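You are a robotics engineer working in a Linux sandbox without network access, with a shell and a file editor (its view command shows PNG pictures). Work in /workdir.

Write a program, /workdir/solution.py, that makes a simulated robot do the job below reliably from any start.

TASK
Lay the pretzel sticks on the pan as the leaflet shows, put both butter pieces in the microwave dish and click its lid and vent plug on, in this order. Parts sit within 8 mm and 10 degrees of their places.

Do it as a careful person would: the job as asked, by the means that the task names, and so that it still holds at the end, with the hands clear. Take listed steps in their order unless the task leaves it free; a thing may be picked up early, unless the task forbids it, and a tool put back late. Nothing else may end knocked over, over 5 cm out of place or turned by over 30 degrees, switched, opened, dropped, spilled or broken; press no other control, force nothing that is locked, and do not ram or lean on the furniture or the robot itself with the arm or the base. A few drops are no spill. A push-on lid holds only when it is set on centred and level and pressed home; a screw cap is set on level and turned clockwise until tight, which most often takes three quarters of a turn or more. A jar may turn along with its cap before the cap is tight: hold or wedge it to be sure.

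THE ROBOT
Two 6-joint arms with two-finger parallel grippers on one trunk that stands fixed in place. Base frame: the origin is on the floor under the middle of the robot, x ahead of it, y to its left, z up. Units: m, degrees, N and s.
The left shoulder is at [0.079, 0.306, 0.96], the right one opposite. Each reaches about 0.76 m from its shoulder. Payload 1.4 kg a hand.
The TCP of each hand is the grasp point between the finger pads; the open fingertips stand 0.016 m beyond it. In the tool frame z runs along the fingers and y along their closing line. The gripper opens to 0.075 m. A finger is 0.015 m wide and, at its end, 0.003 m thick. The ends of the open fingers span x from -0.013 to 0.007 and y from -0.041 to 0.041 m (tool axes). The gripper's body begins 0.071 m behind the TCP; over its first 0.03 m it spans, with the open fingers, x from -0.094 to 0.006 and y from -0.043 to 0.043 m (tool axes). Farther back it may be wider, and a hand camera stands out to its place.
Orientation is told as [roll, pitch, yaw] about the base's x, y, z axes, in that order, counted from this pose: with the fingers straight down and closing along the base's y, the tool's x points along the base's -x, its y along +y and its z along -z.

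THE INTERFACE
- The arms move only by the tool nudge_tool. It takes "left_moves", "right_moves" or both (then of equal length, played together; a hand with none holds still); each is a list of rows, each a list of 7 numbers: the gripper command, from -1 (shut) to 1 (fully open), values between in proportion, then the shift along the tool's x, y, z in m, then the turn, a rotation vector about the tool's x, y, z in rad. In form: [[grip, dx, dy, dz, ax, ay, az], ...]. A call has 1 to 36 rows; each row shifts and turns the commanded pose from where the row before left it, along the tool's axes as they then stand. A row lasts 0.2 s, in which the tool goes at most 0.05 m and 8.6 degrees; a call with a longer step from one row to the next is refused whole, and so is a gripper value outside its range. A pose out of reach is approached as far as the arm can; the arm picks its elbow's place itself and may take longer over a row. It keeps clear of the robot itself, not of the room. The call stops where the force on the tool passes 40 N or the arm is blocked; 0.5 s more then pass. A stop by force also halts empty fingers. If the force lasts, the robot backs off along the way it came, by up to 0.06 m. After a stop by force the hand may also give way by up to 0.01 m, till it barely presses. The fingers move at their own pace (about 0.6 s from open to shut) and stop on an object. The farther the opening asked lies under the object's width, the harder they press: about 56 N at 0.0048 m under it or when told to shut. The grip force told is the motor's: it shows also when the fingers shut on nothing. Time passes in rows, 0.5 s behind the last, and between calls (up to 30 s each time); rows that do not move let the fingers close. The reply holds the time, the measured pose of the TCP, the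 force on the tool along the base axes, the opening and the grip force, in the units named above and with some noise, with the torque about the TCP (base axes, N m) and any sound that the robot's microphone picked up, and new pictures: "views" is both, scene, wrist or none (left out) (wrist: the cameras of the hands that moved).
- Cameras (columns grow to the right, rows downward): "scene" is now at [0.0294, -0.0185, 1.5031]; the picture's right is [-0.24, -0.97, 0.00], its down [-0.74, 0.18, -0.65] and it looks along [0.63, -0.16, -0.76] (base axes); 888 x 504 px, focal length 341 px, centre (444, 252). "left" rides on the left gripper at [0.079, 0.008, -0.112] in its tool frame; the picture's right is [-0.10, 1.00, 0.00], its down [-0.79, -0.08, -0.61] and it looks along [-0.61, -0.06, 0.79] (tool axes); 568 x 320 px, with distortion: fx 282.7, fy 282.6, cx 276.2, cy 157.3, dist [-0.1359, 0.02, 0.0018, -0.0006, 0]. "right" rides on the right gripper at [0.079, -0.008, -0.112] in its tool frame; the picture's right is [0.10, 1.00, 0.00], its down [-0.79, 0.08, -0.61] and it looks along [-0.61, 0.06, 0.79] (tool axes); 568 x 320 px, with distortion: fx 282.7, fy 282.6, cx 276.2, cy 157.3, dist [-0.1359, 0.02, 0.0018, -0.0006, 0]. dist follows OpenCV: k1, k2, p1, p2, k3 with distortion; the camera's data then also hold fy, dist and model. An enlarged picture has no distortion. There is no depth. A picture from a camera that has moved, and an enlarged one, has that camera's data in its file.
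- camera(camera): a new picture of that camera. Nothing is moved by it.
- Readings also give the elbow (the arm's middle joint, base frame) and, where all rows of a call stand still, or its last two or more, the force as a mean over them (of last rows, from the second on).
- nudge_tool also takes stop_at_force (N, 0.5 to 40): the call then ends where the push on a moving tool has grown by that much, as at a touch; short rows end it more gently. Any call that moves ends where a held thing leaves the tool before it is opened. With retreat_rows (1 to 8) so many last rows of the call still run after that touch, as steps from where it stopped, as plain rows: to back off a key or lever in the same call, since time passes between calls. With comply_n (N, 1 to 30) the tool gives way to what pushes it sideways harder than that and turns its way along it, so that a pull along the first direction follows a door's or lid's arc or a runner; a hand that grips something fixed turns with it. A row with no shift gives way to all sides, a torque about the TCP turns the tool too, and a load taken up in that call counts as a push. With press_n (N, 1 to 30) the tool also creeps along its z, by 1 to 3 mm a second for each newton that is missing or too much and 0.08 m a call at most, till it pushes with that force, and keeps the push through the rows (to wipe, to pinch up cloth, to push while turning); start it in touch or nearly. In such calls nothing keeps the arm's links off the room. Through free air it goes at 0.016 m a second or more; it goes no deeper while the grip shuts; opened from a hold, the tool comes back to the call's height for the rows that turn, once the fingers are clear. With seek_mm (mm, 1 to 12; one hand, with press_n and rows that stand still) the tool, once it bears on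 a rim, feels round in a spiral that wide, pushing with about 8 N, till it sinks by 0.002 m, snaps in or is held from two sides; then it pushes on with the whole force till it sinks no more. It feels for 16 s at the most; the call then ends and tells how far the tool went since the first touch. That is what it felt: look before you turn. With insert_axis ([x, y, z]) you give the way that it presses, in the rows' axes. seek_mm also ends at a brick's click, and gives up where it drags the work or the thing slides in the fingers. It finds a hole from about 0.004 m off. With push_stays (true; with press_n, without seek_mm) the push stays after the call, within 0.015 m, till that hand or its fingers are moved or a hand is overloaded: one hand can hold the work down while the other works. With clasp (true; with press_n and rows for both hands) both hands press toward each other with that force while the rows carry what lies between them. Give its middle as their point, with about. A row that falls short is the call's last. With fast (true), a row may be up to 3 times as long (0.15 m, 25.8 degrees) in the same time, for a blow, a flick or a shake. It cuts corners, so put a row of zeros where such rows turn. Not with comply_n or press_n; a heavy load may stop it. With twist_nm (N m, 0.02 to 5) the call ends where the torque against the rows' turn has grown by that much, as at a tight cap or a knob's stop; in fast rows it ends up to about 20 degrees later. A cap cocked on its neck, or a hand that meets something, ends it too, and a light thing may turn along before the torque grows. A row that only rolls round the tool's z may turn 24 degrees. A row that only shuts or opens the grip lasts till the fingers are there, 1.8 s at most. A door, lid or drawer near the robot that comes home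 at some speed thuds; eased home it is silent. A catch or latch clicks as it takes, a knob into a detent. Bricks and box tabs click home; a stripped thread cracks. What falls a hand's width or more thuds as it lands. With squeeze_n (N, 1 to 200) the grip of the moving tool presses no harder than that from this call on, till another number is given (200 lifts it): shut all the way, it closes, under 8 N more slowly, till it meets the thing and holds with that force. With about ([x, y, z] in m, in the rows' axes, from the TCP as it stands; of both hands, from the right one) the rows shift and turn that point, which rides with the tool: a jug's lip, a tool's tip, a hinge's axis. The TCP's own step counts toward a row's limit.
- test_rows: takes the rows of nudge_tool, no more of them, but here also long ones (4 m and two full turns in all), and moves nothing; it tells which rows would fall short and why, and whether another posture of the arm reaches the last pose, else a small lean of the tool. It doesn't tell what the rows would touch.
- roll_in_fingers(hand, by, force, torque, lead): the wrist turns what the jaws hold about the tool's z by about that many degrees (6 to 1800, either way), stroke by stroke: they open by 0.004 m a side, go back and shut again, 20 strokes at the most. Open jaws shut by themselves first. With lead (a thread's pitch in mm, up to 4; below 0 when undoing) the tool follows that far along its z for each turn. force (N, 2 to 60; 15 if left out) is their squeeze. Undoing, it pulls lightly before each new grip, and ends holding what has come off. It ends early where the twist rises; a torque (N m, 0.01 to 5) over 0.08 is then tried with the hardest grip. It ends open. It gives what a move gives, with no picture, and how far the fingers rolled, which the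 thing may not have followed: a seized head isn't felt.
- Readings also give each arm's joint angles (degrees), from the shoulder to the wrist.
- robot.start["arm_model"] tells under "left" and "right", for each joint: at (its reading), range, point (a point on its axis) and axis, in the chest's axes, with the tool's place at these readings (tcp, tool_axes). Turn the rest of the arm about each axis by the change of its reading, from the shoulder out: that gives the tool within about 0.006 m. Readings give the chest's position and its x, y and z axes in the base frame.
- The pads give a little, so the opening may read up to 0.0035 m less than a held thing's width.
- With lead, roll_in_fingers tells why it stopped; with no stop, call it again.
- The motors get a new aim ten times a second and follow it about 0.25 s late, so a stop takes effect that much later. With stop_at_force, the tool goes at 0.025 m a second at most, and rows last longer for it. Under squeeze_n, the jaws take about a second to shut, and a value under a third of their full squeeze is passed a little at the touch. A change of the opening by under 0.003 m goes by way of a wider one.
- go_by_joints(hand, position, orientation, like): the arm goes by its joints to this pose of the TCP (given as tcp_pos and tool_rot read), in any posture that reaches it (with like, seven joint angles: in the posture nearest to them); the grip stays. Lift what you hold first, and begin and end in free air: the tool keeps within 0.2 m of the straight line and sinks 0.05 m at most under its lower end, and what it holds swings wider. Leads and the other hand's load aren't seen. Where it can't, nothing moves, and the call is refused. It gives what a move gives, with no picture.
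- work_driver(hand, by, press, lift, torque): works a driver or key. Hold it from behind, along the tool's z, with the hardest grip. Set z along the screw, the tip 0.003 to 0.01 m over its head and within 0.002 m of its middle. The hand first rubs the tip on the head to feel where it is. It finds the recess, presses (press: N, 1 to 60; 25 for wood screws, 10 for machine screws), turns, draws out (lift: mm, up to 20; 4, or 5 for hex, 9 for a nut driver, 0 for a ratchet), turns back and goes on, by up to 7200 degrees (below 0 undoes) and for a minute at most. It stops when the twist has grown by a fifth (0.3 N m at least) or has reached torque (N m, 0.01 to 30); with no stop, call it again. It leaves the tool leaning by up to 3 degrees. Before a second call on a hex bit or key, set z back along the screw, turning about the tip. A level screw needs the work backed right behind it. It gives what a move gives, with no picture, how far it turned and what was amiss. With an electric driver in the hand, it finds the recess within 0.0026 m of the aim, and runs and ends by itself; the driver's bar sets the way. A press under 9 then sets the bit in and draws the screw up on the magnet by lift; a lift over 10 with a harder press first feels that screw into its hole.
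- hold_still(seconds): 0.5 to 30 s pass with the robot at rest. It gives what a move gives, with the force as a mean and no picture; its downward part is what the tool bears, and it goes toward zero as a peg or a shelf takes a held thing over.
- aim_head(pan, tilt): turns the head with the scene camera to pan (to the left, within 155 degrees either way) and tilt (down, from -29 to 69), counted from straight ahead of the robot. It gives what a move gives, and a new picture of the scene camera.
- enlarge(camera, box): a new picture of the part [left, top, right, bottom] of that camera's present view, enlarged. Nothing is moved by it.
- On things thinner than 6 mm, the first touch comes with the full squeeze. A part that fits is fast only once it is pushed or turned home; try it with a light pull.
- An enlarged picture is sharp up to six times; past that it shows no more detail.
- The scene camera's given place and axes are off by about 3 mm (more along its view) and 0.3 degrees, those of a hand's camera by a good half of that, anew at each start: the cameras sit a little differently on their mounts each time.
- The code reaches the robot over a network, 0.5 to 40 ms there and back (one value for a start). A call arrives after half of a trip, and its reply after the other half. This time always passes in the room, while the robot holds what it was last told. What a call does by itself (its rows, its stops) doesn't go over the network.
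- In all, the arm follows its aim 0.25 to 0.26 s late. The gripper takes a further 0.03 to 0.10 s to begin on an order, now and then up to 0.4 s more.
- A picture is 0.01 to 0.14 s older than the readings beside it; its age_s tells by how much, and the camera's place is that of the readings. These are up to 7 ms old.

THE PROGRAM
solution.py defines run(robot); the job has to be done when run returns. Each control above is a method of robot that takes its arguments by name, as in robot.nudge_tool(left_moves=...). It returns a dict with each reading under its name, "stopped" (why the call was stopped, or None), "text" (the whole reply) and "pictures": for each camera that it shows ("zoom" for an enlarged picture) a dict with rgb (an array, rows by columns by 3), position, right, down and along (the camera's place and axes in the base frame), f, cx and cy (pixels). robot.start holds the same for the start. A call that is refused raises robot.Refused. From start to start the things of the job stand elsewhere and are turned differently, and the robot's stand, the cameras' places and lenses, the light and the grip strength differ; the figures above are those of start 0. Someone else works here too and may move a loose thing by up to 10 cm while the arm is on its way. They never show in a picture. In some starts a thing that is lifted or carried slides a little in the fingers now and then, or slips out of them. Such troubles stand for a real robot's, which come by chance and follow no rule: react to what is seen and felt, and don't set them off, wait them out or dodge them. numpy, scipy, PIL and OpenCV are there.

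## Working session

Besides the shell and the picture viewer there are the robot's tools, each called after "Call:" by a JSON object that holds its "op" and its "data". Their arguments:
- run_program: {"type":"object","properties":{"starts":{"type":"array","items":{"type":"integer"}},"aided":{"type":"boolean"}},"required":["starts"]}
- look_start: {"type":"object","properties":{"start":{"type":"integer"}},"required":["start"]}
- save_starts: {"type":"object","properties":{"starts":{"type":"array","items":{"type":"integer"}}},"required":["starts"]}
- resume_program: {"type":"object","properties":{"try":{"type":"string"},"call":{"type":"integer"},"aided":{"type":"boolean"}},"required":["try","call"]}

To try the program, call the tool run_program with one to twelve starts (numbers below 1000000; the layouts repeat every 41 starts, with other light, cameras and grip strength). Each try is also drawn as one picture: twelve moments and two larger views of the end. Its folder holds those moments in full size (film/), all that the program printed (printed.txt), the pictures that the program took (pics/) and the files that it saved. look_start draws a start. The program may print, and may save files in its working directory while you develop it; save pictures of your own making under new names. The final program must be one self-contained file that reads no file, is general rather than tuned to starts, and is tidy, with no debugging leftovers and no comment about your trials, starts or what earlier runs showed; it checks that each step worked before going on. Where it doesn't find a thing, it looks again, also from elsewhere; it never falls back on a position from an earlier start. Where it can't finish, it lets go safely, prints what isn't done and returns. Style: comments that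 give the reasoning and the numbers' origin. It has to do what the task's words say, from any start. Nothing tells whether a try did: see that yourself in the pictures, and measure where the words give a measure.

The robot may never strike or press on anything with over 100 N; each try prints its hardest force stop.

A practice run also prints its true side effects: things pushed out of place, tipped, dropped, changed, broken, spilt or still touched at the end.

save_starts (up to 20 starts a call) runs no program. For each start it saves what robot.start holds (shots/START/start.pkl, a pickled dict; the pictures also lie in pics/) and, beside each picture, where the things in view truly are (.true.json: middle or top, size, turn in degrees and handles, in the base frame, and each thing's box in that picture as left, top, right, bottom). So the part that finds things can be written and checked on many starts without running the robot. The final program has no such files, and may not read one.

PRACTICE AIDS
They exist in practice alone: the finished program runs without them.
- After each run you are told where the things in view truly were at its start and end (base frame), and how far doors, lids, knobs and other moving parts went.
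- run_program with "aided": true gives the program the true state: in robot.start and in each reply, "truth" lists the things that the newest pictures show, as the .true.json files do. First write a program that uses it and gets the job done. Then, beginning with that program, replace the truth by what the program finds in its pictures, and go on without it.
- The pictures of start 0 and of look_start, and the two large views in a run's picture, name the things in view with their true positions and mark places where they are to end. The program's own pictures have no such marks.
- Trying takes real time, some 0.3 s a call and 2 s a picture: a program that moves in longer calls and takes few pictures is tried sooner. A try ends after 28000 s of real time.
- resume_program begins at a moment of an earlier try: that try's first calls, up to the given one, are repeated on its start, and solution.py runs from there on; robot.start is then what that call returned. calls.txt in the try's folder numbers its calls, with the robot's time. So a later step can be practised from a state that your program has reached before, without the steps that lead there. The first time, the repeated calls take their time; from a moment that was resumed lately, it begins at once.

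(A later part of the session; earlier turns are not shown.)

```bash
cd /workdir; cat src/70_job.py
```

```text
# ---------------------------------------------------------------------------------------------
# The job
# ---------------------------------------------------------------------------------------------

IN_PLACE = (0.0065, 7 * DEG)        # the task's 8 mm and 10 degrees, less the error of measuring
PATIENCE = 12                       # rounds without a step gained, after which the job is given up

# Where a part is aimed in turn until it goes home, in units of its play; x is away from the dish's middle.
NUDGES = ((0, 0), (1, 0), (0, 1), (0, -1), (-1, 0))

# One of `parts` has to go to `spot`, a pose on `anchor`.
Step = collections.namedtuple("Step", "kind parts anchor spot")


def sits(part, anchor, spot):
    return not part.holder and np.all(np.less(part.off(anchor.place @ spot), IN_PLACE))


def clicks_on(part, anchor):
    return anchor is not None and isinstance(part, (Lid, Plug))


class Job:
    def __init__(self, robot):
        self.robot, self.world = robot, World()
        self.head = Head(robot, self.world)
        self.arms = [Arm(robot, self.world, name) for name in ("left", "right")]
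        self.uncalibrated = list(self.arms)
        self.rounds = collections.Counter()     # how many were spent on each step
        self.attempt = None                     # the tool's pose for the grip, shove or landing under way
        self.grips = 0                          # since a part was last set down as planned

    # Looking and travelling

    def travel(self, arm, goal):
        arm.follow(arm.route(Planner(self.world, arm.held).way(arm, goal), 0.03 if arm.held else 0.045))

    def park(self, arm):
        if norm(twist_to(arm.park, arm.pose)[:3]) > 0.04:
            self.travel(arm, arm.park)

    def look(self, arm, *needed, doubtful=None):
        """Learn from all that the hand's camera shows; the needed things must be among it."""
        world, view, doubtful = self.world, arm.look(), doubtful or arm.held
        # Of the plug it isn't known which way up it is until it has been looked at from near.
        near = [thing for thing in world.things if norm(thing.centre - view.eye) < 0.5 and thing is not doubtful
                and (thing in needed or not isinstance(thing, Plug))]
        shown = [thing for thing in sorted(near, key=lambda thing: thing.roughness[1]) if world.observe(view, thing)]
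        if doubtful:
            world.reconsider(view, doubtful, self.head)
            shown += [doubtful] * world.observe(view, doubtful)
        for thing in needed:
            if thing not in shown:
                world.lose(thing)
                raise Setback(f"the {thing.name} is not where it was expected")
        return view

    def search(self, kind):
        """Look for a thing that the head doesn't find with the hands' cameras, all along the table."""
        for arm, stations in zip(self.arms, ((0.15, 0.4), (0.9, 0.65))):
            for station in stations * (not arm.held):
                pose = tool_pose((*(self.world.corner + (0.05, -station)), TABLE + 0.16), -10 * DEG)
                while arm.spare_reach(pose) < 0.005 and norm(pose[:2, 3] - arm.seat[:2, 3]) > 0.3:
                    pose[:2, 3] -= 0.02 * unit(pose[:2, 3] - arm.seat[:2, 3])
                self.travel(arm, pose)
                if spot_missing(self.world, self.look(arm), kind):
                    return
        self.world.lost = [thing for thing in self.world.lost if not isinstance(thing, kind)]   # doubted finds count again
        raise Setback(f"no {kind.name} is to be seen")

    def calibrate(self, arm):
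        """Learn the arm's errors by looking at the pan from postures that differ in every joint."""
        world, pan = self.world, self.world.one(Pan)
        planner, towards = Planner(world), pan.centre - arm.seat[:3, 3]
        azimuth = math.atan2(towards[1], towards[0])
        fingers = Fingers(np.eye(4))
        fingers.holder = arm
        world.enter(fingers, spread(0.2, 0.1))
        for number, (pitch, yaw, roll, height) in enumerate(((12, 0, 0, 0.13), (15, 40, 12, 0.11), (28, 5, -15, 0.08),
                                                             (12, -40, -8, 0.15), (-10, -10, 12, 0.11))):
            pose = tool_pose((0, 0, TABLE + height), pitch * DEG, azimuth / 2 + yaw * DEG, roll * DEG)
            pose[:2, 3] = (pan.centre + 0.07 * pose[:3, 0])[:2]
            for _ in range(15):     # draw back towards the shoulder until it is easy to reach
                if arm.spare_reach(pose) > 0.01 and planner.clearance(arm, pose) > 0.025:
                    break
                pose[:2, 3] -= 0.02 * unit(towards[:2])
            else:
                continue
            self.travel(arm, pose)
            if number == 0:
                view = arm.look()
                pixels = view.project(apply(pan.pose, sole(0.14, 0.08, 0.01)))[None]
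                chroma = tones(view.sample(view.rgb, pixels)[view.sample(view.free, pixels) > 0.5])[:, 1:]
                arm.cast = np.quantile(chroma, 0.35, axis=0)
            world.observe(self.look(arm), fingers)
        world.forget(fingers)
        self.uncalibrated.remove(arm)
        self.park(arm)

    # Taking and leaving

    def close_in(self, arm, part, goal):
        """From the viewpoint down to the goal, which is a function of the estimates."""
        arm.move(backed(goal(), HOVER), 0.02)
        self.look(arm, part)
        arm.settle(backed(goal(), HOVER - 0.003), 0.0015, 3)
        arm.move(goal(), 0.008)
        arm.settle(goal(), 0.0015, 2)
        if arm.miss(goal()) > 0.004 or arm.caught(goal()):
            raise Setback(f"the fingers didn't get down beside the {part.name}")

    def take(self, plan):
        """Pick the part up, unless from near it turns out to be in its place already."""
        world, arm, part = self.world, plan.arm, plan.part
        planned = Planner(world, part).berth(arm, part.place, plan.grasp, True)
        self.attempt, arm.opening = planned.at(part.place), FULL_GAP
        self.travel(arm, Planner(world).viewpoint(arm, self.attempt))
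        self.look(arm, part, doubtful=part)
        if plan.anchor and not clicks_on(part, plan.anchor) and sits(part, plan.anchor, plan.spot):
            return
        berth = Planner(world, part, steady=True).berth(arm, part.place, plan.grasp, True)
        if not berth or berth.cost > planned.cost + 5:
            self.attempt = None
            raise Setback(f"from near, the grip planned for the {part.name} looks poor")
        arm.opening = berth.opening
        self.close_in(arm, part, lambda: berth.at(part.place))
        opening, squeeze = part.grip(self.grips)
        arm.grip(opening, 2, squeeze_n=squeeze)     # a light grip takes up to 2 s to come to rest
        self.grips += 1
        if not arm.holds(part):
            arm.grip(berth.opening)
            arm.move(backed(arm.pose, HOVER))
            world.lose(part)
            raise Setback(f"the fingers missed the {part.name}")
        # The pads square and centre the part; along them it stays where it was.
        ideal = inv(plan.grasp)
        off = twist_to(inv(arm.pose) @ part.place @ berth.turn, ideal)
        part.pose, part.holder, arm.held = twisted(ideal, off * (1, 0, 1, 0, 1, 0)), arm, part
        world.enter(part, spread((1, 0.5, 0.7), 1))
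        arm.move(backed(arm.pose, HOVER))
        self.look(arm)              # if it has swung in the fingers, the way must allow for that

    def shove(self, plan):
        arm, part = plan.arm, plan.part
        self.attempt, arm.opening = part.place @ plan.grasp, FULL_GAP
        over = frame((part.centre - self.attempt[:3, 3]) * (0.7, 0.7, 0)) @ self.attempt
        before = part.place
        self.travel(arm, Planner(self.world).viewpoint(arm, over if arm.spare_reach(over) > 0.003 else self.attempt))
        self.look(arm, part, doubtful=part)
        if part.off(before)[0] > 0.006:
            self.attempt = None
            raise Setback(f"from near, the {part.name} lies otherwise than planned for")
        arm.opening = plan.opening
        self.close_in(arm, part, lambda: part.place @ plan.grasp)
        # In short legs, so as to stop before the push grows if the part jams.
        start, legs = part.place @ plan.grasp, math.ceil(norm(plan.shift) / 0.012)
        for leg in range(1, legs + 1):
            goal = frame(plan.shift * leg / legs) @ start
            arm.move(goal, 0.006)
            if arm.miss(goal) > 0.007:
                break
        part.pose = frame((arm.pose - start)[:3, 3] * (1, 1, 0) - 0.005 * unit(plan.shift)) @ part.pose
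        self.world.enter(part, spread((5, 5, 1), (2, 2, 6)))
        self.world.mishaps.append(start)        # if it has to be shoved again, then in another way
        back = frame(-0.005 * unit(plan.shift)) @ arm.pose
        arm.follow(arm.route([arm.pose, back, backed(back, 0.045)], 0.012))
        self.look(arm, part)

    def let_go(self, arm):
        part = arm.held
        part.pose, part.holder, arm.held = part.place, None, None
        self.world.enter(part, spread(3, 3))
        arm.grip(part.width + 0.005)

    def set_down(self, arm, poses):
        """Lower the held part through these poses.  Tells whether it got to the end."""
        aim = raised(poses[-1], -arm.held.sink)
        arm.follow(arm.route([arm.pose, *poses, aim], 0.005), push=0)
        arm.settle(aim, 0.0012, 2, push=0)
        return arm.miss(poses[-1]) < 0.005 and not arm.caught(poses[-1])

    def press_home(self, arm, goal):
        """Set the held part on and bear down, harder and harder.  Tells whether it snapped in."""
        arm.snaps = 0
        arm.move(goal, 0.005, push=0)
        shares = np.array([0.2, 0.5, 0.85, 1.1, 1.4, 1.65, 1.9])
        for push in np.unique(np.minimum(shares * arm.held.catch, arm.strength())):
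            # If it stays high, it sits on an edge, and more force would only shoot the dish away.
            if arm.snaps or arm.force[2] > 32 or (push > 0.6 * arm.held.catch and arm.caught(goal)):
                break
            arm.follow([goal], push=push)
        arm.follow([goal], push=0)
        return arm.snaps > 0

    def leave(self, plan):
        """Carry the held part to its spot, set it down or click it on, and check that it is there."""
        world, arm, part = self.world, plan.arm, plan.part
        clicks, anchors = clicks_on(part, plan.anchor), [plan.anchor] * bool(plan.anchor)

        def place():
            return plan.anchor.place @ plan.spot if plan.anchor else plan.spot

        def descent(nudge=(0, 0), steady=True):
            """The tool's poses from the part's first touch on, and the part's pose in the hand at the end.

            A part that has swung is set on its lower end and laid down round that.
            """
            aim = place() @ flat(*np.multiply(nudge, math.copysign(part.play, plan.spot[0, 3])), 0)
            berth = Planner(world, part, steady).landing(aim)
            if not berth:
                raise Setback(f"there is no room for the fingers at the {part.name}'s place")
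            goal, level = berth.at(aim), inv(berth.grasp)
            angle = twist_to(level, part.pose)[4]
            end = min(((s * part.face[0], 0, -part.foot) for s in (-1, 1)), key=lambda end: apply(goal @ part.pose, end)[2])
            return [goal @ frame(apply(level, end) - apply(part.swung(share * angle), end))
                    for share in np.linspace(1, 0, 1 + round(abs(angle) / (4 * DEG)))[::-1]], level

        def over(height):
            return raised(poses[-1], poses[0][2, 3] - poses[-1][2, 3] + height)

        poses, _ = descent(steady=False)
        self.attempt = poses[-1]
        self.travel(arm, Planner(world, part).viewpoint(arm, over(0), part.hang - over(0)[2, 3] + poses[-1][2, 3]))
        self.look(arm, *anchors)
        poses, _ = descent((-isinstance(part, Butter), 0))      # the butter passes the rim with room to spare
        above = over(min(0.06, arm.pose[2, 3] - poses[0][2, 3]))
        if arm.spare_reach(above):
            arm.settle(above, 0.004, 2)
        arm.move(over(0.016))
        clicks = clicks and arm.strength() > part.catch         # else it is only set on, for a better grip
        for nudge in NUDGES:
            self.look(arm, *anchors)
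            poses, level = descent(nudge)
            arm.settle(over(0.013), 0.001, 4)
            if self.press_home(arm, poses[-1]) if clicks else self.set_down(arm, poses):
                break
            arm.move(over(0.018))
        else:
            raise Setback(f"the {part.name} doesn't go home")
        part.pose, self.grips = level, 0
        self.let_go(arm)
        part.pose[2, 3] = place()[2, 3]
        arm.move(backed(arm.pose, 0.04))
        self.look(arm, *[part] * (not clicks))
        if clicks and arm.snaps > 0 and sits(part, plan.anchor, plan.spot):
            world.fasten(part)

    def check_grips(self):
        """Find out what the fingers hold: a part may have slipped out, or stuck where it should have been left."""
        reply = self.robot.hold_still(seconds=0.5)
        for arm in self.arms:
            arm.read(reply)
            if arm.held and not arm.holds(arm.held):
                self.world.lose(arm.held)
                arm.held = None
            if not arm.held and arm.opening <= Stick.pinch:
                arm.grip(arm.gap + 0.01)

    def rise(self, arm):
        """After a setback the hand may be anywhere among the things.  The safe way out is straight up."""
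        planner, pose = Planner(self.world, arm.held), arm.pose
        least = min(planner.clearance(arm, pose), 0.008) - 0.003
        while pose[2, 3] < TABLE + 0.09 and planner.clearance(arm, backed(pose, 0.01)) > least:
            pose = backed(pose, 0.01)
        if pose is not arm.pose:
            arm.move(pose)

    def clear_view(self):
        """Get the arms out of the head's view.  A held part stays low over a free spot, in case it slips."""
        for arm in self.arms:
            self.rise(arm)
            if not arm.held:
                self.park(arm)
                continue
            planner = Planner(self.world, arm.held)
            plan = planner.aside(self.arms, arm.held.centre)
            if plan:
                self.travel(arm, planner.viewpoint(arm, planner.landing(plan.spot).at(plan.spot), max(arm.held.hang, 0.06)))

    # The steps

    def next_step(self):
        """The first step that is not done, or None."""
        world = self.world
        for kind, base in ((SaltedStick, Pan), (RyeStick, Pan), (WholeButter, Dish), (HalfButter, Dish),
                           (Lid, Dish), (Plug, ClosedDish)):
            if kind not in world.kinds:
                continue
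            if not world.all(base):
                return Step(base, [], None, None)
            anchor, parts = world.one(base), world.all(kind)
            # From the right, so that sticks from the board aren't carried over those already laid.
            spots = sorted(kind.spots, key=lambda spot: (anchor.pose @ spot)[1, 3])
            placed = [part for part in parts if not clicks_on(part, anchor) and any(sits(part, anchor, spot) for spot in spots)]
            for spot in spots:
                if not any(sits(part, anchor, spot) for part in placed):
                    return Step(kind, [part for part in parts if part not in placed], anchor, spot)
        return None

    def plan(self, step):
        """The next transfer or shove towards that step, or None."""
        world, place = self.world, step.anchor.place @ step.spot
        room = moved_balls(place, part_balls(step.kind))
        blockers = [part for part in world.all(Part) if not part.holder
                    and min((box.distance(room[:, :3]) - room[:, 3]).min() for box in part.boxes()) < -0.003]
        for arm in self.arms:
            if arm.held:
                planner = Planner(world, arm.held)
                berth = arm.held in step.parts and not blockers and planner.landing(place)
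                if berth and berth.cost < RISKY:
                    return Plan(0, arm.held, arm, berth.grasp, step.anchor, step.spot)
                return planner.aside(self.arms, place[:3, 3])
        if len(blockers) > 1 or (blockers and blockers[0] not in step.parts):
            planner = Planner(world, max(blockers, key=lambda part: part.centre[2]))
            return planner.aside(self.arms, place[:3, 3]) or planner.shove(self.arms)
        planners = [Planner(world, part) for part in blockers or step.parts]
        plan = cheapest(planner.direct(self.arms, planner.part.place, step.anchor, step.spot) for planner in planners)
        for planner in planners:
            if not plan or plan.cost > RISKY:
                plan = cheapest([plan, planner.relay(self.arms, step.anchor, step.spot)])
        if plan and plan.cost < RISKY:
            return plan
        return cheapest(planner.shove(self.arms) for planner in planners if not plan or planner.part is plan.part) or plan

    def advance(self):
        """Do one thing towards the first step that is not done.  Tells whether to go on."""
        if self.uncalibrated:
            survey(self.world, self.head)
        while self.uncalibrated and self.world.all(Pan):
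            self.calibrate(self.uncalibrated[0])
        self.check_grips()
        self.clear_view()
        survey(self.world, self.head)
        step = self.next_step()
        if not step:
            return False
        self.rounds[step.kind, str(step.spot)] += 1
        if self.rounds[step.kind, str(step.spot)] > PATIENCE:
            return False
        if not step.parts:
            self.search(step.kind)
            return True
        plan = self.plan(step)
        if not plan:
            raise Setback(f"no way is found to put a {step.kind.name} in its place")
        if isinstance(plan, Shove):
            self.shove(plan)
        elif not plan.part.holder:
            self.take(plan)
        if plan.part.holder:
            self.leave(plan)
        return True

    def wind_up(self):
        """Put down what the hands still hold, and take them away."""
        self.check_grips()
        for arm in self.arms:
            self.rise(arm)
            plan = arm.held and Planner(self.world, arm.held).aside(self.arms, arm.held.centre)
            if plan:
                self.leave(plan)
            elif arm.held:
                self.let_go(arm)
            self.park(arm)

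    def do(self):
        for arm in self.arms:
            arm.move(arm.park, 0.045)
        self.head.aim(0, 58)
        for _ in range(5 * PATIENCE):
            try:
                self.attempt = None
                if not self.advance():
                    break
            except (Setback, self.robot.Refused) as setback:
                print("Setback:", setback)
                if self.attempt is not None:
                    self.world.mishaps.append(self.attempt)
        for _ in range(3):
            try:
                self.wind_up()
                break
            except (Setback, self.robot.Refused) as setback:
                print("Setback:", setback)
        step = self.next_step()
        print(f"Not done: the {step.kind.name}, and all that comes after it." if step else "All done.")


def run(robot):
    Job(robot).do()
```

```bash
cd /workdir; cat src/40_arm.py
```

```text
# ---------------------------------------------------------------------------------------------
# The arms
# ---------------------------------------------------------------------------------------------

FINGERS_DOWN = np.diag([-1.0, 1.0, -1.0])
FULL_GAP = 0.075

# robot.start["arm_model"], turned to the posture SQUARE (upper arm upright, forearm level,
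# fingers down) and told from the first joint's axis at shoulder height.
SQUARE = np.array([0, 0, 90, 90, 90, 0]) * DEG
PIVOTS = np.array([(0, 0, 0), (0.02, 0, 0), (0.02, 0, 0.264), (0.265, 0, 0.324), (0.265, 0, 0.25), (0.265, 0, 0.25)])
SQUARE_TOOL = frame((0.221, 0, 0.0837), FINGERS_DOWN)
WRIST = apply(inv(SQUARE_TOOL), PIVOTS[4])              # where the last two axes meet, tool frame
UPPER_ARM, FOREARM, WRIST_DROP = norm(np.diff(PIVOTS[1:5], axis=0), axis=1)
ELBOW_STRAIGHT = math.atan2(0.06, 0.245)                # the forearm is cranked
JOINT_RANGE = np.array([(-148, 173), (-88, 118), (2, 175), (-88, 88), (2, 178), (-118, 118)]) * DEG

STIFFNESS = np.array([80, 80, 80, 10, 10, 10])          # N m per rad that a joint trails its command
FRICTION_LAG = np.array([0.18, 0.72, 0.3, 0.2, 0.22, 0.27]) * DEG   # how far it trails in free air
BRAKING = np.array([1.5, 1.5, 3, 6, 6, 6]) * DEG        # how much it may slow from row to row without swinging on

# The errors of an arm that are estimated, and their spread before anything is seen: 2 to 6
# degrees in all, mostly in the wrist.
OFFSET, PLAY, SAG, LOCAL, BASE, MOUNT = (slice(6 * k, 6 * k + 6) for k in range(6))
LOCAL_SPREAD = np.array([0.08, 0.1, 0.1, 0.15, 0.15, 0.15]) * DEG
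ARM_SPREAD = np.r_[np.array([0.5, 1.0, 1.2, 2.5, 2.0, 2.0]) * DEG,      # the joints' zeros
                   np.array([0.05, 0.03, 0.03, 0.05, 0.06, 0.06]) * DEG,    # play, taken up by moving
                   np.array([0, 0.3, 0.3, 0.15, 0.1, 0]) * DEG,         # give under the hand's weight
                   LOCAL_SPREAD,                                        # the rest, valid near one posture
                   spread(8, 0.7),                                      # the arm's seat on the trunk
                   spread(1.8, 0.18)]                                   # the camera's seat on the hand
USUAL_PLAY = np.array([-0.13, -0.02, 0, -0.03, -0.07, 0]) * DEG


def tool_pose(position, pitch=0.0, yaw=0.0, roll=0.0):
    """A pose of the tool; with pitch above zero the fingers point away from the camera's side."""
    return frame(position, turn((0, 0, yaw)) @ turn((0, -pitch, 0)) @ turn((roll, 0, 0)) @ FINGERS_DOWN)


def tool_angles(pose):
    """(pitch, yaw, roll) as tool_pose takes them."""
    m = pose[:3, :3] @ FINGERS_DOWN
    return np.array([math.asin(np.clip(m[2, 0], -1, 1)), math.atan2(m[1, 0], m[0, 0]), math.atan2(m[2, 1], m[2, 2])])


def between(start, goal, share):
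    """A pose on the way.  Blending the angles keeps the yaw from swinging through the wrist's stop."""
    a, b = tool_angles(start), tool_angles(goal)
    return tool_pose(start[:3, 3] + share * (goal[:3, 3] - start[:3, 3]), *(a + share * (b - a)))


def braked(path):
    """The rows along a path of joint angles, without its start, and with more of them where it has to slow down."""
    rows = [path[-1]]
    for joints in path[-2::-1]:
        while (parts := math.ceil(np.max(np.abs(joints - rows[-1]) / BRAKING) / len(rows))) > 1:
            rows.append(rows[-1] + (joints - rows[-1]) / parts)
        rows.append(joints)
    return rows[-2::-1]


class Arm:
    """One arm with its camera.  `pose` is the tool's estimated true pose; all goals are true poses."""
    roughness = (0.15, 0.15, 0.05)

    def __init__(self, robot, world, name):
        self.robot, self.world, self.name = robot, world, name
        side = self.side = 1 if name == "left" else -1
        self.seat = frame((0.06, 0.3 * side, robot.start["chest position"][2]))
        self.axes = np.array([(0, 0, -side), (0, 1, 0), (0, 1, 0), (0, 1, 0), (side, 0, 0), (0, 0, side)], float)
        self.errors, self.cast = np.zeros(len(ARM_SPREAD)), np.zeros(2)
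        self.errors[PLAY] = USUAL_PLAY
        world.enter(self, ARM_SPREAD)
        self.play = np.zeros(6)                 # -1 to 1: which way each joint has last moved
        self.lag = np.array([-FRICTION_LAG, FRICTION_LAG])      # going down, going up; adapts
        self.joints, self.held, self.opening, self.snaps = None, None, FULL_GAP, 0
        self.command = None                     # the pose that the motors aim at, as far as it is known
        self.read(robot.start)
        self.mount = inv(self.reading) @ given_pose(robot.start["pictures"][name])
        # Beside the table's front, where the arm hides nothing of it from the head.
        self.park = tool_pose((0.2, 0.5 * side, 0.98), 10 * DEG, 25 * DEG * side)

    # Kinematics

    def chain(self, joints, seat):
        """Points on the joints' axes, the axes, and the tool's pose."""
        pose, points, axes = seat, [], []
        for pivot, axis, angle in zip(PIVOTS, self.axes, joints - SQUARE):
            points.append(apply(pose, pivot))
            axes.append(pose[:3, :3] @ axis)
            rotation = turn(axis * angle)
            pose = pose @ frame(pivot - rotation @ pivot, rotation)
        return np.array(points), np.array(axes), pose @ SQUARE_TOOL

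    @staticmethod
    def jacobian(points, axes, tool):
        return np.vstack([np.cross(axes, tool[:3, 3] - points).T, axes.T])

    def posture(self, pose):
        """The true joint angles for a pose, elbow up, or None if it is out of reach."""
        local = self.unseat @ pose
        x, y, z = apply(local, WRIST)
        azimuth = math.atan2(y, x)
        m = turn((0, 0, -azimuth)) @ local[:3, :3] @ FINGERS_DOWN
        nod, swing, spin = math.atan2(m[0, 2], m[2, 2]), math.asin(-m[1, 2]), math.atan2(m[1, 0], m[1, 1])
        out = math.hypot(x, y) + WRIST_DROP * math.sin(nod) - PIVOTS[1, 0]
        high = z + WRIST_DROP * math.cos(nod)
        cosine = (out ** 2 + high ** 2 - UPPER_ARM ** 2 - FOREARM ** 2) / (2 * UPPER_ARM * FOREARM)
        if abs(cosine) > math.cos(5 * DEG):
            return None
        bend = math.acos(cosine)
        shoulder = math.atan2(out, high) - math.atan2(FOREARM * math.sin(bend), UPPER_ARM + FOREARM * cosine)
        elbow = bend + ELBOW_STRAIGHT
        return np.array([-self.side * azimuth, shoulder, elbow, nod - shoulder - elbow + math.pi,
                         math.pi / 2 + self.side * swing, self.side * spin])

    def solve(self, pose, margin=1.5 * DEG):
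        """The joint readings at which the tool truly has this pose, or None."""
        posture = self.posture(pose)
        if posture is None:
            return None
        joints = posture - self.bias
        inside = np.all((joints > JOINT_RANGE[:, 0] + margin) & (joints < JOINT_RANGE[:, 1] - margin))
        return joints if inside else None

    def spare_reach(self, pose):
        """How much farther the arm could stretch at this pose; 0 if a joint would be near its stop."""
        joints = self.solve(pose, 4 * DEG)
        if joints is None:
            return 0.0
        return (UPPER_ARM + FOREARM) * (1 - math.cos((joints[2] + self.bias[2] - ELBOW_STRAIGHT) / 2))

    # The estimate of the true pose

    def read(self, reply):
        """Take in a reply.  Joint angles come in steps of 0.1 degree; the finer TCP refines them."""
        roll, pitch, yaw = np.array(reply[self.name + "_tool_rot"]) * DEG
        self.reading = tool_pose(reply[self.name + "_tcp_pos"], -pitch, yaw, roll)
        self.reply, self.gap, self.squeeze = reply, reply[self.name + "_finger_gap"], reply[self.name + "_gripper_force"]
        self.force = np.array(reply[self.name + "_contact_force"])
        joints = np.delete(reply[self.name + "_joint angles"], 2) * DEG     # the third is a dummy
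        points, axes, tool = self.chain(joints, self.seat)
        deviations = spread(0.15, 0.06)
        slope = self.jacobian(points, axes, tool) / deviations[:, None]
        joints += np.linalg.solve(slope.T @ slope + np.eye(6) / (0.04 * DEG) ** 2,
                                  slope.T @ (twist_to(self.reading, tool) / deviations))
        if self.joints is not None:
            keep = math.exp(-norm(joints - self.joints) / (25 * DEG))
            self.errors[LOCAL] *= keep
            self.world.fade(self.world.slots[self][LOCAL], keep, LOCAL_SPREAD)
        self.joints = joints
        self.correct(0)

    def correct(self, change):
        errors = self.errors = self.errors + change
        seat = twisted(self.seat, errors[BASE])
        points, axes, tool = self.chain(self.joints + errors[OFFSET], seat)
        # The hand's weight bends the long links in step with its lever, and tips the light wrist
        # joints to one end of their play.
        arms = np.cross(axes, apply(tool, (-0.035, 0, -0.135)) - points) @ -UP
        self.load = np.r_[arms[:3] / 0.5, np.tanh(arms[3:] / 0.004)]
        self.bias = errors[OFFSET] + errors[PLAY] * self.play + errors[SAG] * self.load + errors[LOCAL]
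        points, axes, self.pose = self.chain(self.joints + self.bias, seat)
        self.slope, self.unseat = self.jacobian(points, axes, self.pose), inv(seat)

    def effect_on_tool(self, point):
        """How the errors move a point that rides with the tool."""
        slope = lever(point - self.pose[:3, 3]) @ self.slope
        return np.hstack([slope, slope * self.play, slope * self.load, slope,
                          lever(point - self.seat[:3, 3]), np.zeros((6, 6))])

    def effect_on_view(self, view, point):
        effect = self.effect_on_tool(point)
        effect[:, MOUNT] = lever(point - view.eye) @ axes_of(self.pose)
        return effect

    # The camera

    def eye(self, given):
        return self.pose @ twisted(self.mount, self.errors[MOUNT])

    def blinds(self):
        """Corners of the convex pieces of the gripper that stand in the camera's view."""
        pieces = [[(x, y, -0.056) for x in (-0.09, -0.03, 0.012) for y in (-0.06, 0, 0.06)]]
        for s, k in itertools.product((-1, 1), range(len(FINGER) - 1)):
            pieces.append([(x, s * (self.gap / 2 + y), z) for z, slant, thickness in FINGER[k:k + 2]
                           for x in (slant, FINGER_BACK) for y in (0, thickness)])
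        pieces.append([(0.012, y, z) for y in (-0.07, 0, 0.07) for z in (-0.06, -0.1)])
        return [apply(self.pose, piece) for piece in pieces]

    def look(self):
        return View(self.robot.camera(camera=self.name)["pictures"][self.name], self)

    # Moving

    def synchronise(self):
        """Rows count from the command, which is never told.  A move to where the arm is makes it known."""
        position, orientation, like = (self.reply[self.name + key] for key in ("_tcp_pos", "_tool_rot", "_joint angles"))
        self.command = self.reading
        with contextlib.suppress(self.robot.Refused):       # then it is still near the reading
            self.read(self.robot.go_by_joints(hand=self.name, position=position, orientation=orientation, like=like))

    def send(self, steps, **options):
        """Play these shifts and turns of the command, one a row."""
        rows = [[float(value) for value in (2 * self.opening / FULL_GAP - 1, *step)] for step in steps]
        for first in range(0, len(rows), 36):
            reply = self.robot.nudge_tool(**{self.name + "_moves": rows[first:first + 36]}, **options)
            self.read(reply)
            self.snaps += reply["text"].count("snap") - reply["text"].count("pop")
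            if reply["stopped"] or "out of reach" in reply["text"]:
                self.command = None
                raise Setback(f"the {self.name} arm {reply['stopped'] or 'fell short'}")

    def aim(self, commands):
        """Play commanded poses (as the motors read them), a row each unless that is too long a step."""
        steps, last, self.command = [], self.command, None
        for command in commands:
            twist = twist_to(command, last)
            for parts in range(1 + int(max(norm(twist[:3]) / 0.049, norm(twist[3:]) / (8.5 * DEG))), 0, -1):
                steps.append(np.round(twist_to(inv(last) @ command, np.eye(4)) / parts, 4))     # as the robot does
                last = last @ frame(steps[-1][:3], turn(steps[-1][3:]))
        self.send(steps)
        self.command = last

    def follow(self, poses, push=None):
        """Go through true poses, a row each.  With `push` it ends in touch, bearing down with that force.

        Friction makes each joint trail its command by a nearly constant angle, so the command
        leads by that much in the way that the joint is going.  The lead is learnt in free air.
        """
        if self.command is None:
            self.synchronise()
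        if self.solve(poses[-1]) is None:
            raise Setback(f"the {self.name} arm can't reach that far")
        commands, last, before = [], self.joints, self.joints
        path = braked([before] + [joints for joints in map(self.solve, poses) if joints is not None])
        lift = self.slope[2] / STIFFNESS            # the lead that makes the tool pull up with 1 N
        weight = self.held.weight if self.held else 0
        way, run = np.zeros(6), np.zeros(6)
        for number, joints in enumerate(path, 1):
            step = joints - last
            run = np.where(step * run < -1e-9, step, run + step)    # travel since the last reversal
            way = np.where(np.abs(run) > 0.06 * DEG, np.sign(run), 0)
            lead = np.where(way > 0, self.lag[1], np.where(way < 0, self.lag[0], self.lag.mean(0)))
            lead += lift * (weight - (push or 0) * number / len(path))
            commands.append(self.chain(joints + lead, self.seat)[2])
            last = joints
        self.aim(commands + commands[-1:])
        if push is None:
            for row, sign in enumerate((-1, 1)):
                learnt = self.lag[row] + 0.5 * (last - self.joints) * (way == sign)
                self.lag[row] = np.clip(learnt, sign * FRICTION_LAG - 0.7 * DEG, sign * FRICTION_LAG + 0.7 * DEG)
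        moved = np.where(np.abs(run) > 0.6 * DEG, run, self.joints - before)
        self.play = np.clip(self.play + moved / (0.15 * DEG), -1, 1)
        self.correct(0)
        if self.held and not self.holds(self.held):
            raise Setback(f"the {self.held.name} has left the fingers")

    def strength(self):
        """How hard it can bear down here.  It counts as blocked once its command leads by 0.13 m or 0.2 rad."""
        lead = self.slope @ (self.slope[2] / STIFFNESS)
        return min(0.12 / norm(lead[:3]), 0.18 / np.abs(self.slope[2] / STIFFNESS)[3:].max())

    @staticmethod
    def route(corners, step):
        """Straight legs through these poses, at most `step` a row (turns count at 0.3 m of lever), easing in and out."""
        lengths = [max(norm(b[:3, 3] - a[:3, 3]), 0.3 * norm(tool_angles(b) - tool_angles(a)), 1e-9)
                   for a, b in zip(corners, corners[1:])]
        shares = np.linspace(0, 1, 1 + math.ceil(1.35 * sum(lengths) / step))[1:]
        eased = (0.3 * shares + 0.7 * shares ** 2 * (3 - 2 * shares)) * sum(lengths)
        legs = np.minimum(np.interp(eased, np.cumsum([0] + lengths), range(len(corners))), len(lengths) - 1e-9)
        return [between(corners[int(leg)], corners[int(leg) + 1], leg % 1) for leg in legs]

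    def move(self, goal, step=0.012, **options):
        self.follow(self.route([self.pose, goal], step), **options)

    def miss(self, goal):
        """How far the tool is off: sideways, or half as much as in height, or 1 mm a degree."""
        off = twist_to(goal, self.pose)
        return max(norm(off[:2]), abs(off[2]) / 1.5, norm(off[3:]) / DEG * MM)

    def caught(self, goal):
        """Whether it bears on something over the goal.  With one end on the dish's divider, butter stays 4 mm high."""
        return self.pose[2, 3] > goal[2, 3] + 0.0027 and self.force[2] > 3

    def settle(self, goal, tolerance, tries, **options):
        """The joints stick and slip in steps worth about 1 mm, so aim again until it is near enough."""
        for _ in range(tries):
            if self.miss(goal) < tolerance:
                break
            self.move(goal, 0.006, **options)

    def grip(self, opening, seconds=0.4, **options):
        self.opening = opening
        self.send(np.zeros((round(seconds / 0.2), 6)), **options)

    def holds(self, part):
        """Whether something of about the part's width keeps the fingers from the opening asked."""
        return 0.6 * part.width < self.gap < 1.15 * part.width and self.gap + self.squeeze * DOUGH_GIVE > self.opening + 0.002
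```

```bash
cd /workdir; cat src/50_survey.py
```

```text
# ---------------------------------------------------------------------------------------------
# Finding the things with the head camera
# ---------------------------------------------------------------------------------------------

WOOD = (0.25, 0.41)                 # the table's colour
TABLE_DEPTH, TABLE_WIDTH = 0.47, 1.04   # of the part that this job uses, from the front left corner
FAINT, CLEAR = 0.03, 0.09           # scores of finds: things in full view get 0.07 to 0.8, clutter up to 0.07


def blur(image, sigma):
    return cv2.GaussianBlur(np.asarray(image, np.float32), (0, 0), sigma)


def level_grid(xs, ys):
    return np.stack(np.meshgrid(xs, ys, [TABLE], indexing="ij"), -1)[:, :, 0]


def find_corner(view):
    """(x, y) of the table's front left corner: where the wood ends towards the robot and to the left."""
    xs, ys = np.arange(0.1, 0.9, 0.002), np.arange(-0.3, 0.9, 0.002)
    rgb = np.nan_to_num(view.sample(view.rgb, view.project(level_grid(xs, ys))))
    wood = likeness(rgb, WOOD, 0.15) > 0.5
    rows = np.flatnonzero(wood[:, ys < 0.3].mean(1) > 0.5)
    if not len(rows):
        raise Setback("the table is not to be seen")
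    # The top's front face shows too, for about 1 cm; it is darker than the top.
    strip = slice(rows[0], rows[0] + 14)
    front = rows[0] + 2 + np.diff(np.median(tones(rgb[strip])[:, ys < 0.3, 0], axis=1))[1:].argmax()
    columns = np.flatnonzero(wood[front:front + 30].mean(0) > 0.3)
    return np.array([xs[front], ys[columns[-1]]])


def specks(view):
    """Density of small dark spots: where brightness curves upward in every direction."""
    (xx, xy), (_, yy) = map(np.gradient, np.gradient(np.log(view.rgb.sum(2) + 24)))
    return blur((xx + yy) / 2 - np.hypot((xx - yy) / 2, xy) > 0.02, 3)


class Chart:
    """The table as from above: a view of its left half and one of its right, resampled on its plane."""
    step = 0.002

    def __init__(self, views, corner):
        self.views, self.corner = views, corner
        self.points = level_grid(corner[0] + np.arange(-0.04, TABLE_DEPTH, self.step),
                                 corner[1] + np.arange(-TABLE_WIDTH, 0.04, self.step))
        left, right = (view.sample(np.dstack([view.rgb, specks(view)]), view.project(self.points))
                       for view in self.views)
        layers = np.nan_to_num(np.where(np.isfinite(left), left, right))
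        tone, self.rgb, self.specks = tones(layers[..., :3]), blur(layers[..., :3], 0.7), np.minimum(layers[..., 3] / 0.05, 1)
        # The wood is the measure of the camera's colour cast and of the uneven light.
        camera = views[0].camera
        if isinstance(camera, Head):
            camera.cast = np.median(tone[likeness(self.rgb, WOOD, 0.08) > 0.5][:, 1:], axis=0) - WOOD
        wood = self.like(WOOD, 0.04) + 1e-4
        self.light = tone[..., 0] - blur(tone[..., 0] * wood, 0.07 / self.step) / blur(wood, 0.07 / self.step)
        # Edges by their direction, as twice its angle, so that clutter averages out.
        slopes = np.gradient(tone * (1, 2, 2), axis=(0, 1))
        doubled = ((slopes[0] + 1j * slopes[1]) ** 2).sum(2)
        self.edges = np.complex64(doubled / (np.abs(doubled) + 0.05 ** 2))
        self.open = np.ones(wood.shape, np.float32)     # where no part has been found yet
        self.leaflets = self.find_leaflets()
        self.bare = self.open.copy()                    # where nothing at all has

    def like(self, colour, tint):
        return likeness(self.rgb, self.views[0].camera.cast + colour, tint)

    def find_leaflets(self):
        """Boxes for the cards that stand at the back, leaning away by 15 degrees or more."""
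        paper = (self.like((0.01, 0.03), 0.07) > 0.5) & (self.points[..., 0] > self.corner[0] + 0.3)
        boxes = []
        for outline in cv2.findContours(np.uint8(paper), cv2.RETR_EXTERNAL, cv2.CHAIN_APPROX_NONE)[0]:
            hull = cv2.convexHull(outline)
            if cv2.contourArea(hull) * self.step ** 2 < 0.01 or hull[..., 1].max() < len(paper) - 9:
                continue
            cv2.fillConvexPoly(self.open, hull, 0)
            corners = [self.points[row, column] for column, row in cv2.approxPolyDP(hull, 3, True)[:, 0]]
            sides = [(a, b) for a, b in zip(corners, np.roll(corners, 1, 0)) if abs(a[1] - b[1]) > 0.12]
            if sides:
                a, b = sorted(min(sides, key=lambda side: side[0][0] + side[1][0]), key=lambda end: end[1])
                foot = flat(*(a + b) / 2, math.atan2(a[0] - b[0], b[1] - a[1]))
                card = Box.between((0, -norm(b - a) / 2, 0), (0.1, norm(b - a) / 2, 0.28))
                boxes.append(card.at(foot @ frame(rotation=turn((0, 15 * DEG, 0)))))
        return boxes

    def view_of(self, point):
        return self.views[int(point[1] < self.corner[1] - TABLE_WIDTH / 2)]

    def cells(self, points):
        """Where points show on the chart, as (column, row)."""
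        return (self.views[0].slide(points, TABLE) - self.points[0, 0])[:, 1::-1] / self.step

    def surface(self, kind):
        """How much each cell looks like the kind's surface, 0 to 1."""
        own = self.like(kind.colour, kind.tint)
        if kind in (Plug, ButterBoard, SaltedStick):
            own *= np.clip(self.light / 0.3, 0, 1)      # brighter than the wood, unlike the pan
        if kind is RyeStick:
            own *= 1.5 * self.specks                    # its colour is nearly the wood's
        if kind is ButterBoard:
            own = np.maximum(own, 0.7 * self.like(Butter.colour, Butter.tint))
        if kind is Plug:                                # even on white, it stands out from its shadow
            disc = cv2.getStructuringElement(cv2.MORPH_ELLIPSE, (15, 15))
            own *= np.minimum(cv2.morphologyEx(blur(self.light, 0.7), cv2.MORPH_TOPHAT, disc) / 0.12, 1)
        return own if issubclass(kind, Part) else own * self.bare

    def leads(self, kind, surface):
        """Likely places of the kind's top face, by its surface and outline: (score, point on the table, yaw)."""
        half_x, half_y, radius, height = kind.face
        above = self.views[0].eye[2] - TABLE
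        step = self.step * (above - kind.foot - height) / above
        size = [fft.next_fast_len(n + int(half_x / step)) for n in surface.shape]
        reach = int(math.hypot(half_x, half_y) / step) + 4
        ticks = np.arange(-reach, reach + 1) * step
        plane = level_grid(ticks, ticks)
        spectra = fft.fft2(self.edges, size), fft.fft2(surface * self.open, size)
        # Parts lie any way round; the pan, dish and boards stand roughly along the table.
        turns = (0, math.pi) if issubclass(kind, Part) else (60 * DEG, 120 * DEG)
        yaws, scores = np.arange(*turns, 0.008 / half_x) if half_x > radius else [0.0], []
        for yaw in yaws:
            distance = Box(flat(0, 0, 0, yaw), (half_x - radius, half_y - radius, 9), radius).distance(plane)
            slopes = np.gradient(distance / step)
            ring, inside = np.exp(-0.5 * (distance / 0.002) ** 2), distance < -0.002
            kernels = ring * (slopes[0] - 1j * slopes[1]) ** 2 / ring.sum(), inside / inside.sum()
            outline, filled = (fft.ifft2(spectrum * fft.fft2(np.complex64(kernel), size)).real
                               for spectrum, kernel in zip(spectra, kernels))
            scores.append(np.roll(outline * filled, (-reach, -reach), (0, 1))[:surface.shape[0], :surface.shape[1]])
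        best, which = np.max(scores, 0), np.argmax(scores, 0)
        peaks = np.argwhere(best == cv2.dilate(best, np.ones((9, 9))))
        peaks = sorted(map(tuple, peaks), key=lambda peak: -best[peak])[:3 + 2 * kind.count]
        return [(best[peak], self.points[peak], yaws[which[peak]]) for peak in peaks if best[peak] > best.max() / 4]

    def lay(self, kind, point, height, yaw, supports):
        """The resting pose in which the point at that height over the thing's origin shows at `point`."""
        view = self.view_of(point)
        if not issubclass(kind, Part):
            return flat(*view.slide(point, TABLE + kind.foot + height)[:2], TABLE + kind.foot, yaw)
        # Most likely it lies on the table, a board or the floor of the pan or dish ...
        floors, z = [box for box in supports if min(box.half[:2]) > 0.015 and box.top < TABLE + 0.015], TABLE
        for _ in range(3):
            pose = resting(kind, *view.slide(point, z + height)[:2], yaw, floors)
            z = pose[2, 3]
        core = apply(pose, sole(kind.face[0] - 0.005, kind.face[1] - 0.005, -kind.foot / 2))
        if np.all(ground_under(core, supports) < core[:, 2]):
            return pose
        # ... but if something is in its way there, it lies on that: go down the line of sight.
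        z = TABLE + 0.1
        while True:
            pose = resting(kind, *view.slide(point, z + height)[:2], yaw, supports)
            if pose[2, 3] > z - 0.0005:
                return pose
            z = max(pose[2, 3], z - 0.008)

    def claim(self, thing):
        """Keep later finds from making use of what this thing explains."""
        view = self.view_of(thing.centre)
        cells = self.cells(apply(thing.pose, thing.edges(apply(inv(thing.pose), view.eye))[:, :3]))
        hull, line = cv2.convexHull(np.int32(np.round(cells))), np.zeros(self.open.shape, np.uint8)
        cv2.fillConvexPoly(self.open if isinstance(thing, Part) else self.bare, hull, 0)
        if isinstance(thing, ButterBoard):              # its white corners would pass for the plug
            self.edges[cv2.polylines(line, [hull], True, 1, 3) > 0] = 0

    def share(self, thing, surface):
        """How much of the thing's top looks like it and isn't claimed by another."""
        half_x, half_y, _, height = thing.face
        top = Box(flat(*thing.centre + height * UP, yaw_of(thing.pose)), (half_x - 0.005, half_y - 0.006, 0)).grid(half_y / 3)
        return np.nan_to_num(View.sample(surface * self.open, self.cells(top)[None])).mean()

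    def find(self, kind, count, supports, lost=()):
        """Up to so many things of a kind, best first: (score, thing)."""
        surface, guesses, found = self.surface(kind), [], []
        for score, point, yaw in self.leads(kind, surface):
            thing, view = kind(self.lay(kind, point, kind.face[3], yaw, supports)), self.view_of(point)
            for _ in range(2):
                fit = Fit(view, thing, thing.pose, np.diag(spread((3, 3, 0), (0, 0, 3)) ** 2))
                thing.pose = self.lay(kind, fit.pose[:3, 3], 0, yaw_of(fit.pose), supports)
            if kind is Dish:
                thing.pose = max((thing.pose, thing.pose @ flat(0, 0, 0, math.pi)), key=self.divider_shows)
            # If a hand has looked for it here in vain, it is either clutter or hard to make out.
            doubts = sum(isinstance(old, kind) and old.shows_as(thing, view) for old in lost)
            thing.least_quality *= 0.75 ** doubts
            guesses.append((math.sqrt(score) * (fit.quality - thing.chance + Thing.chance) * 0.6 ** doubts, thing))
        while guesses and len(found) < count:
            scores = [score * self.share(thing, surface) for score, thing in guesses]
            if max(scores) < FAINT:
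                break
            found.append((max(scores), guesses.pop(np.argmax(scores))[1]))
            self.claim(found[-1][1])
        return found

    def divider_shows(self, pose):
        """How much brighter than its surroundings the place of the dish's white divider is."""
        before, on, after = (View.sample(self.light, self.cells(apply(pose, sole(0, 0.01, 0.008) + (DIVIDER + x, 0, 0)))[None]).mean()
                             for x in (-0.008, 0, 0.008))
        return on - max(before, after)


def merge(known, finds, view):
    """The things of one kind, from those known before and the new finds.

    One that hasn't moved keeps its finer estimate.  One that isn't found is taken to be hidden
    where it was, unless a clear find elsewhere accounts for it.
    """
    left, kept, new = list(known), [], []
    for score, find in finds:
        same = [old for old in left if old.shows_as(find, view)][:1]
        left = [old for old in left if old not in same]
        kept += same
        new += [] if same else [(score, find)]
    others = sorted(new + [(CLEAR, old) for old in left], key=lambda entry: -entry[0])
    return kept + [thing for _, thing in others]


def supports_among(things, world):
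    return world.fixed[1:2] + [box for thing in things if not isinstance(thing, (Stick, Butter)) for box in thing.boxes()]


def admit(world, thing, view):
    """Start estimating a new find.  Its height and tilt are sure, unless it lies at the edge of something."""
    supports = [box for other in world.things if other is not thing for box in other.boxes()]
    around = apply(thing.pose, sole(thing.face[0], thing.face[1] - 0.005, 0))
    unsure = isinstance(thing, Part) and np.ptp(ground_under(around, supports)) > 0
    world.enter(thing, spread((8, 8, 2), (3, 3, 5)) if unsure else spread((8, 8, 0.3), (0.2, 0.2, 5)))
    world.observe(view, thing, 0.1)


def survey(world, head):
    """Find everything anew."""
    head.wide.refresh()
    world.corner = find_corner(head.wide)
    chart = Chart([head.zoom(apply(flat(*world.corner, TABLE), [(x, y, 0) for x in (-0.04, TABLE_DEPTH) for y in ys]))
                   for ys in ((0.04, -0.66), (-0.34, -TABLE_WIDTH))], world.corner)
    world.fixed = furniture(world.corner) + chart.leaflets
    dishes = [thing for thing in world.lost + world.things if isinstance(thing, Dish)]
    held, found = [thing for thing in world.things if thing.holder], []
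    for kind in world.kinds:
        known = [thing for thing in world.all(kind) if thing not in held]
        count = kind.count - sum(isinstance(thing, kind) for thing in held)
        if count:
            found += merge(known, chart.find(kind, count, supports_among(found, world), world.lost), head.wide)[:count]
    for thing in world.things:
        if thing not in found + held:
            world.forget(thing)
    world.things = found + held
    for thing in found:
        if thing not in world.slots:
            # By now butter may hide the divider, but a dish that was shifted hasn't been turned round.
            if isinstance(thing, Dish) and dishes and thing.pose[:3, 0] @ dishes[0].pose[:3, 0] < 0:
                thing.pose = thing.pose @ flat(0, 0, 0, math.pi)
            admit(world, thing, chart.view_of(thing.centre))


def spot_missing(world, view, kind):
    """Look in a hand's view for one more thing of a kind.  Tells whether there is one."""
    chart = Chart([view, view], world.corner)
    for thing in world.things:
        chart.claim(thing)
    for score, thing in chart.find(kind, 1, supports_among(world.things, world)):
        if score > CLEAR:
            world.things.append(thing)
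            admit(world, thing, view)
            return True
    return False
```

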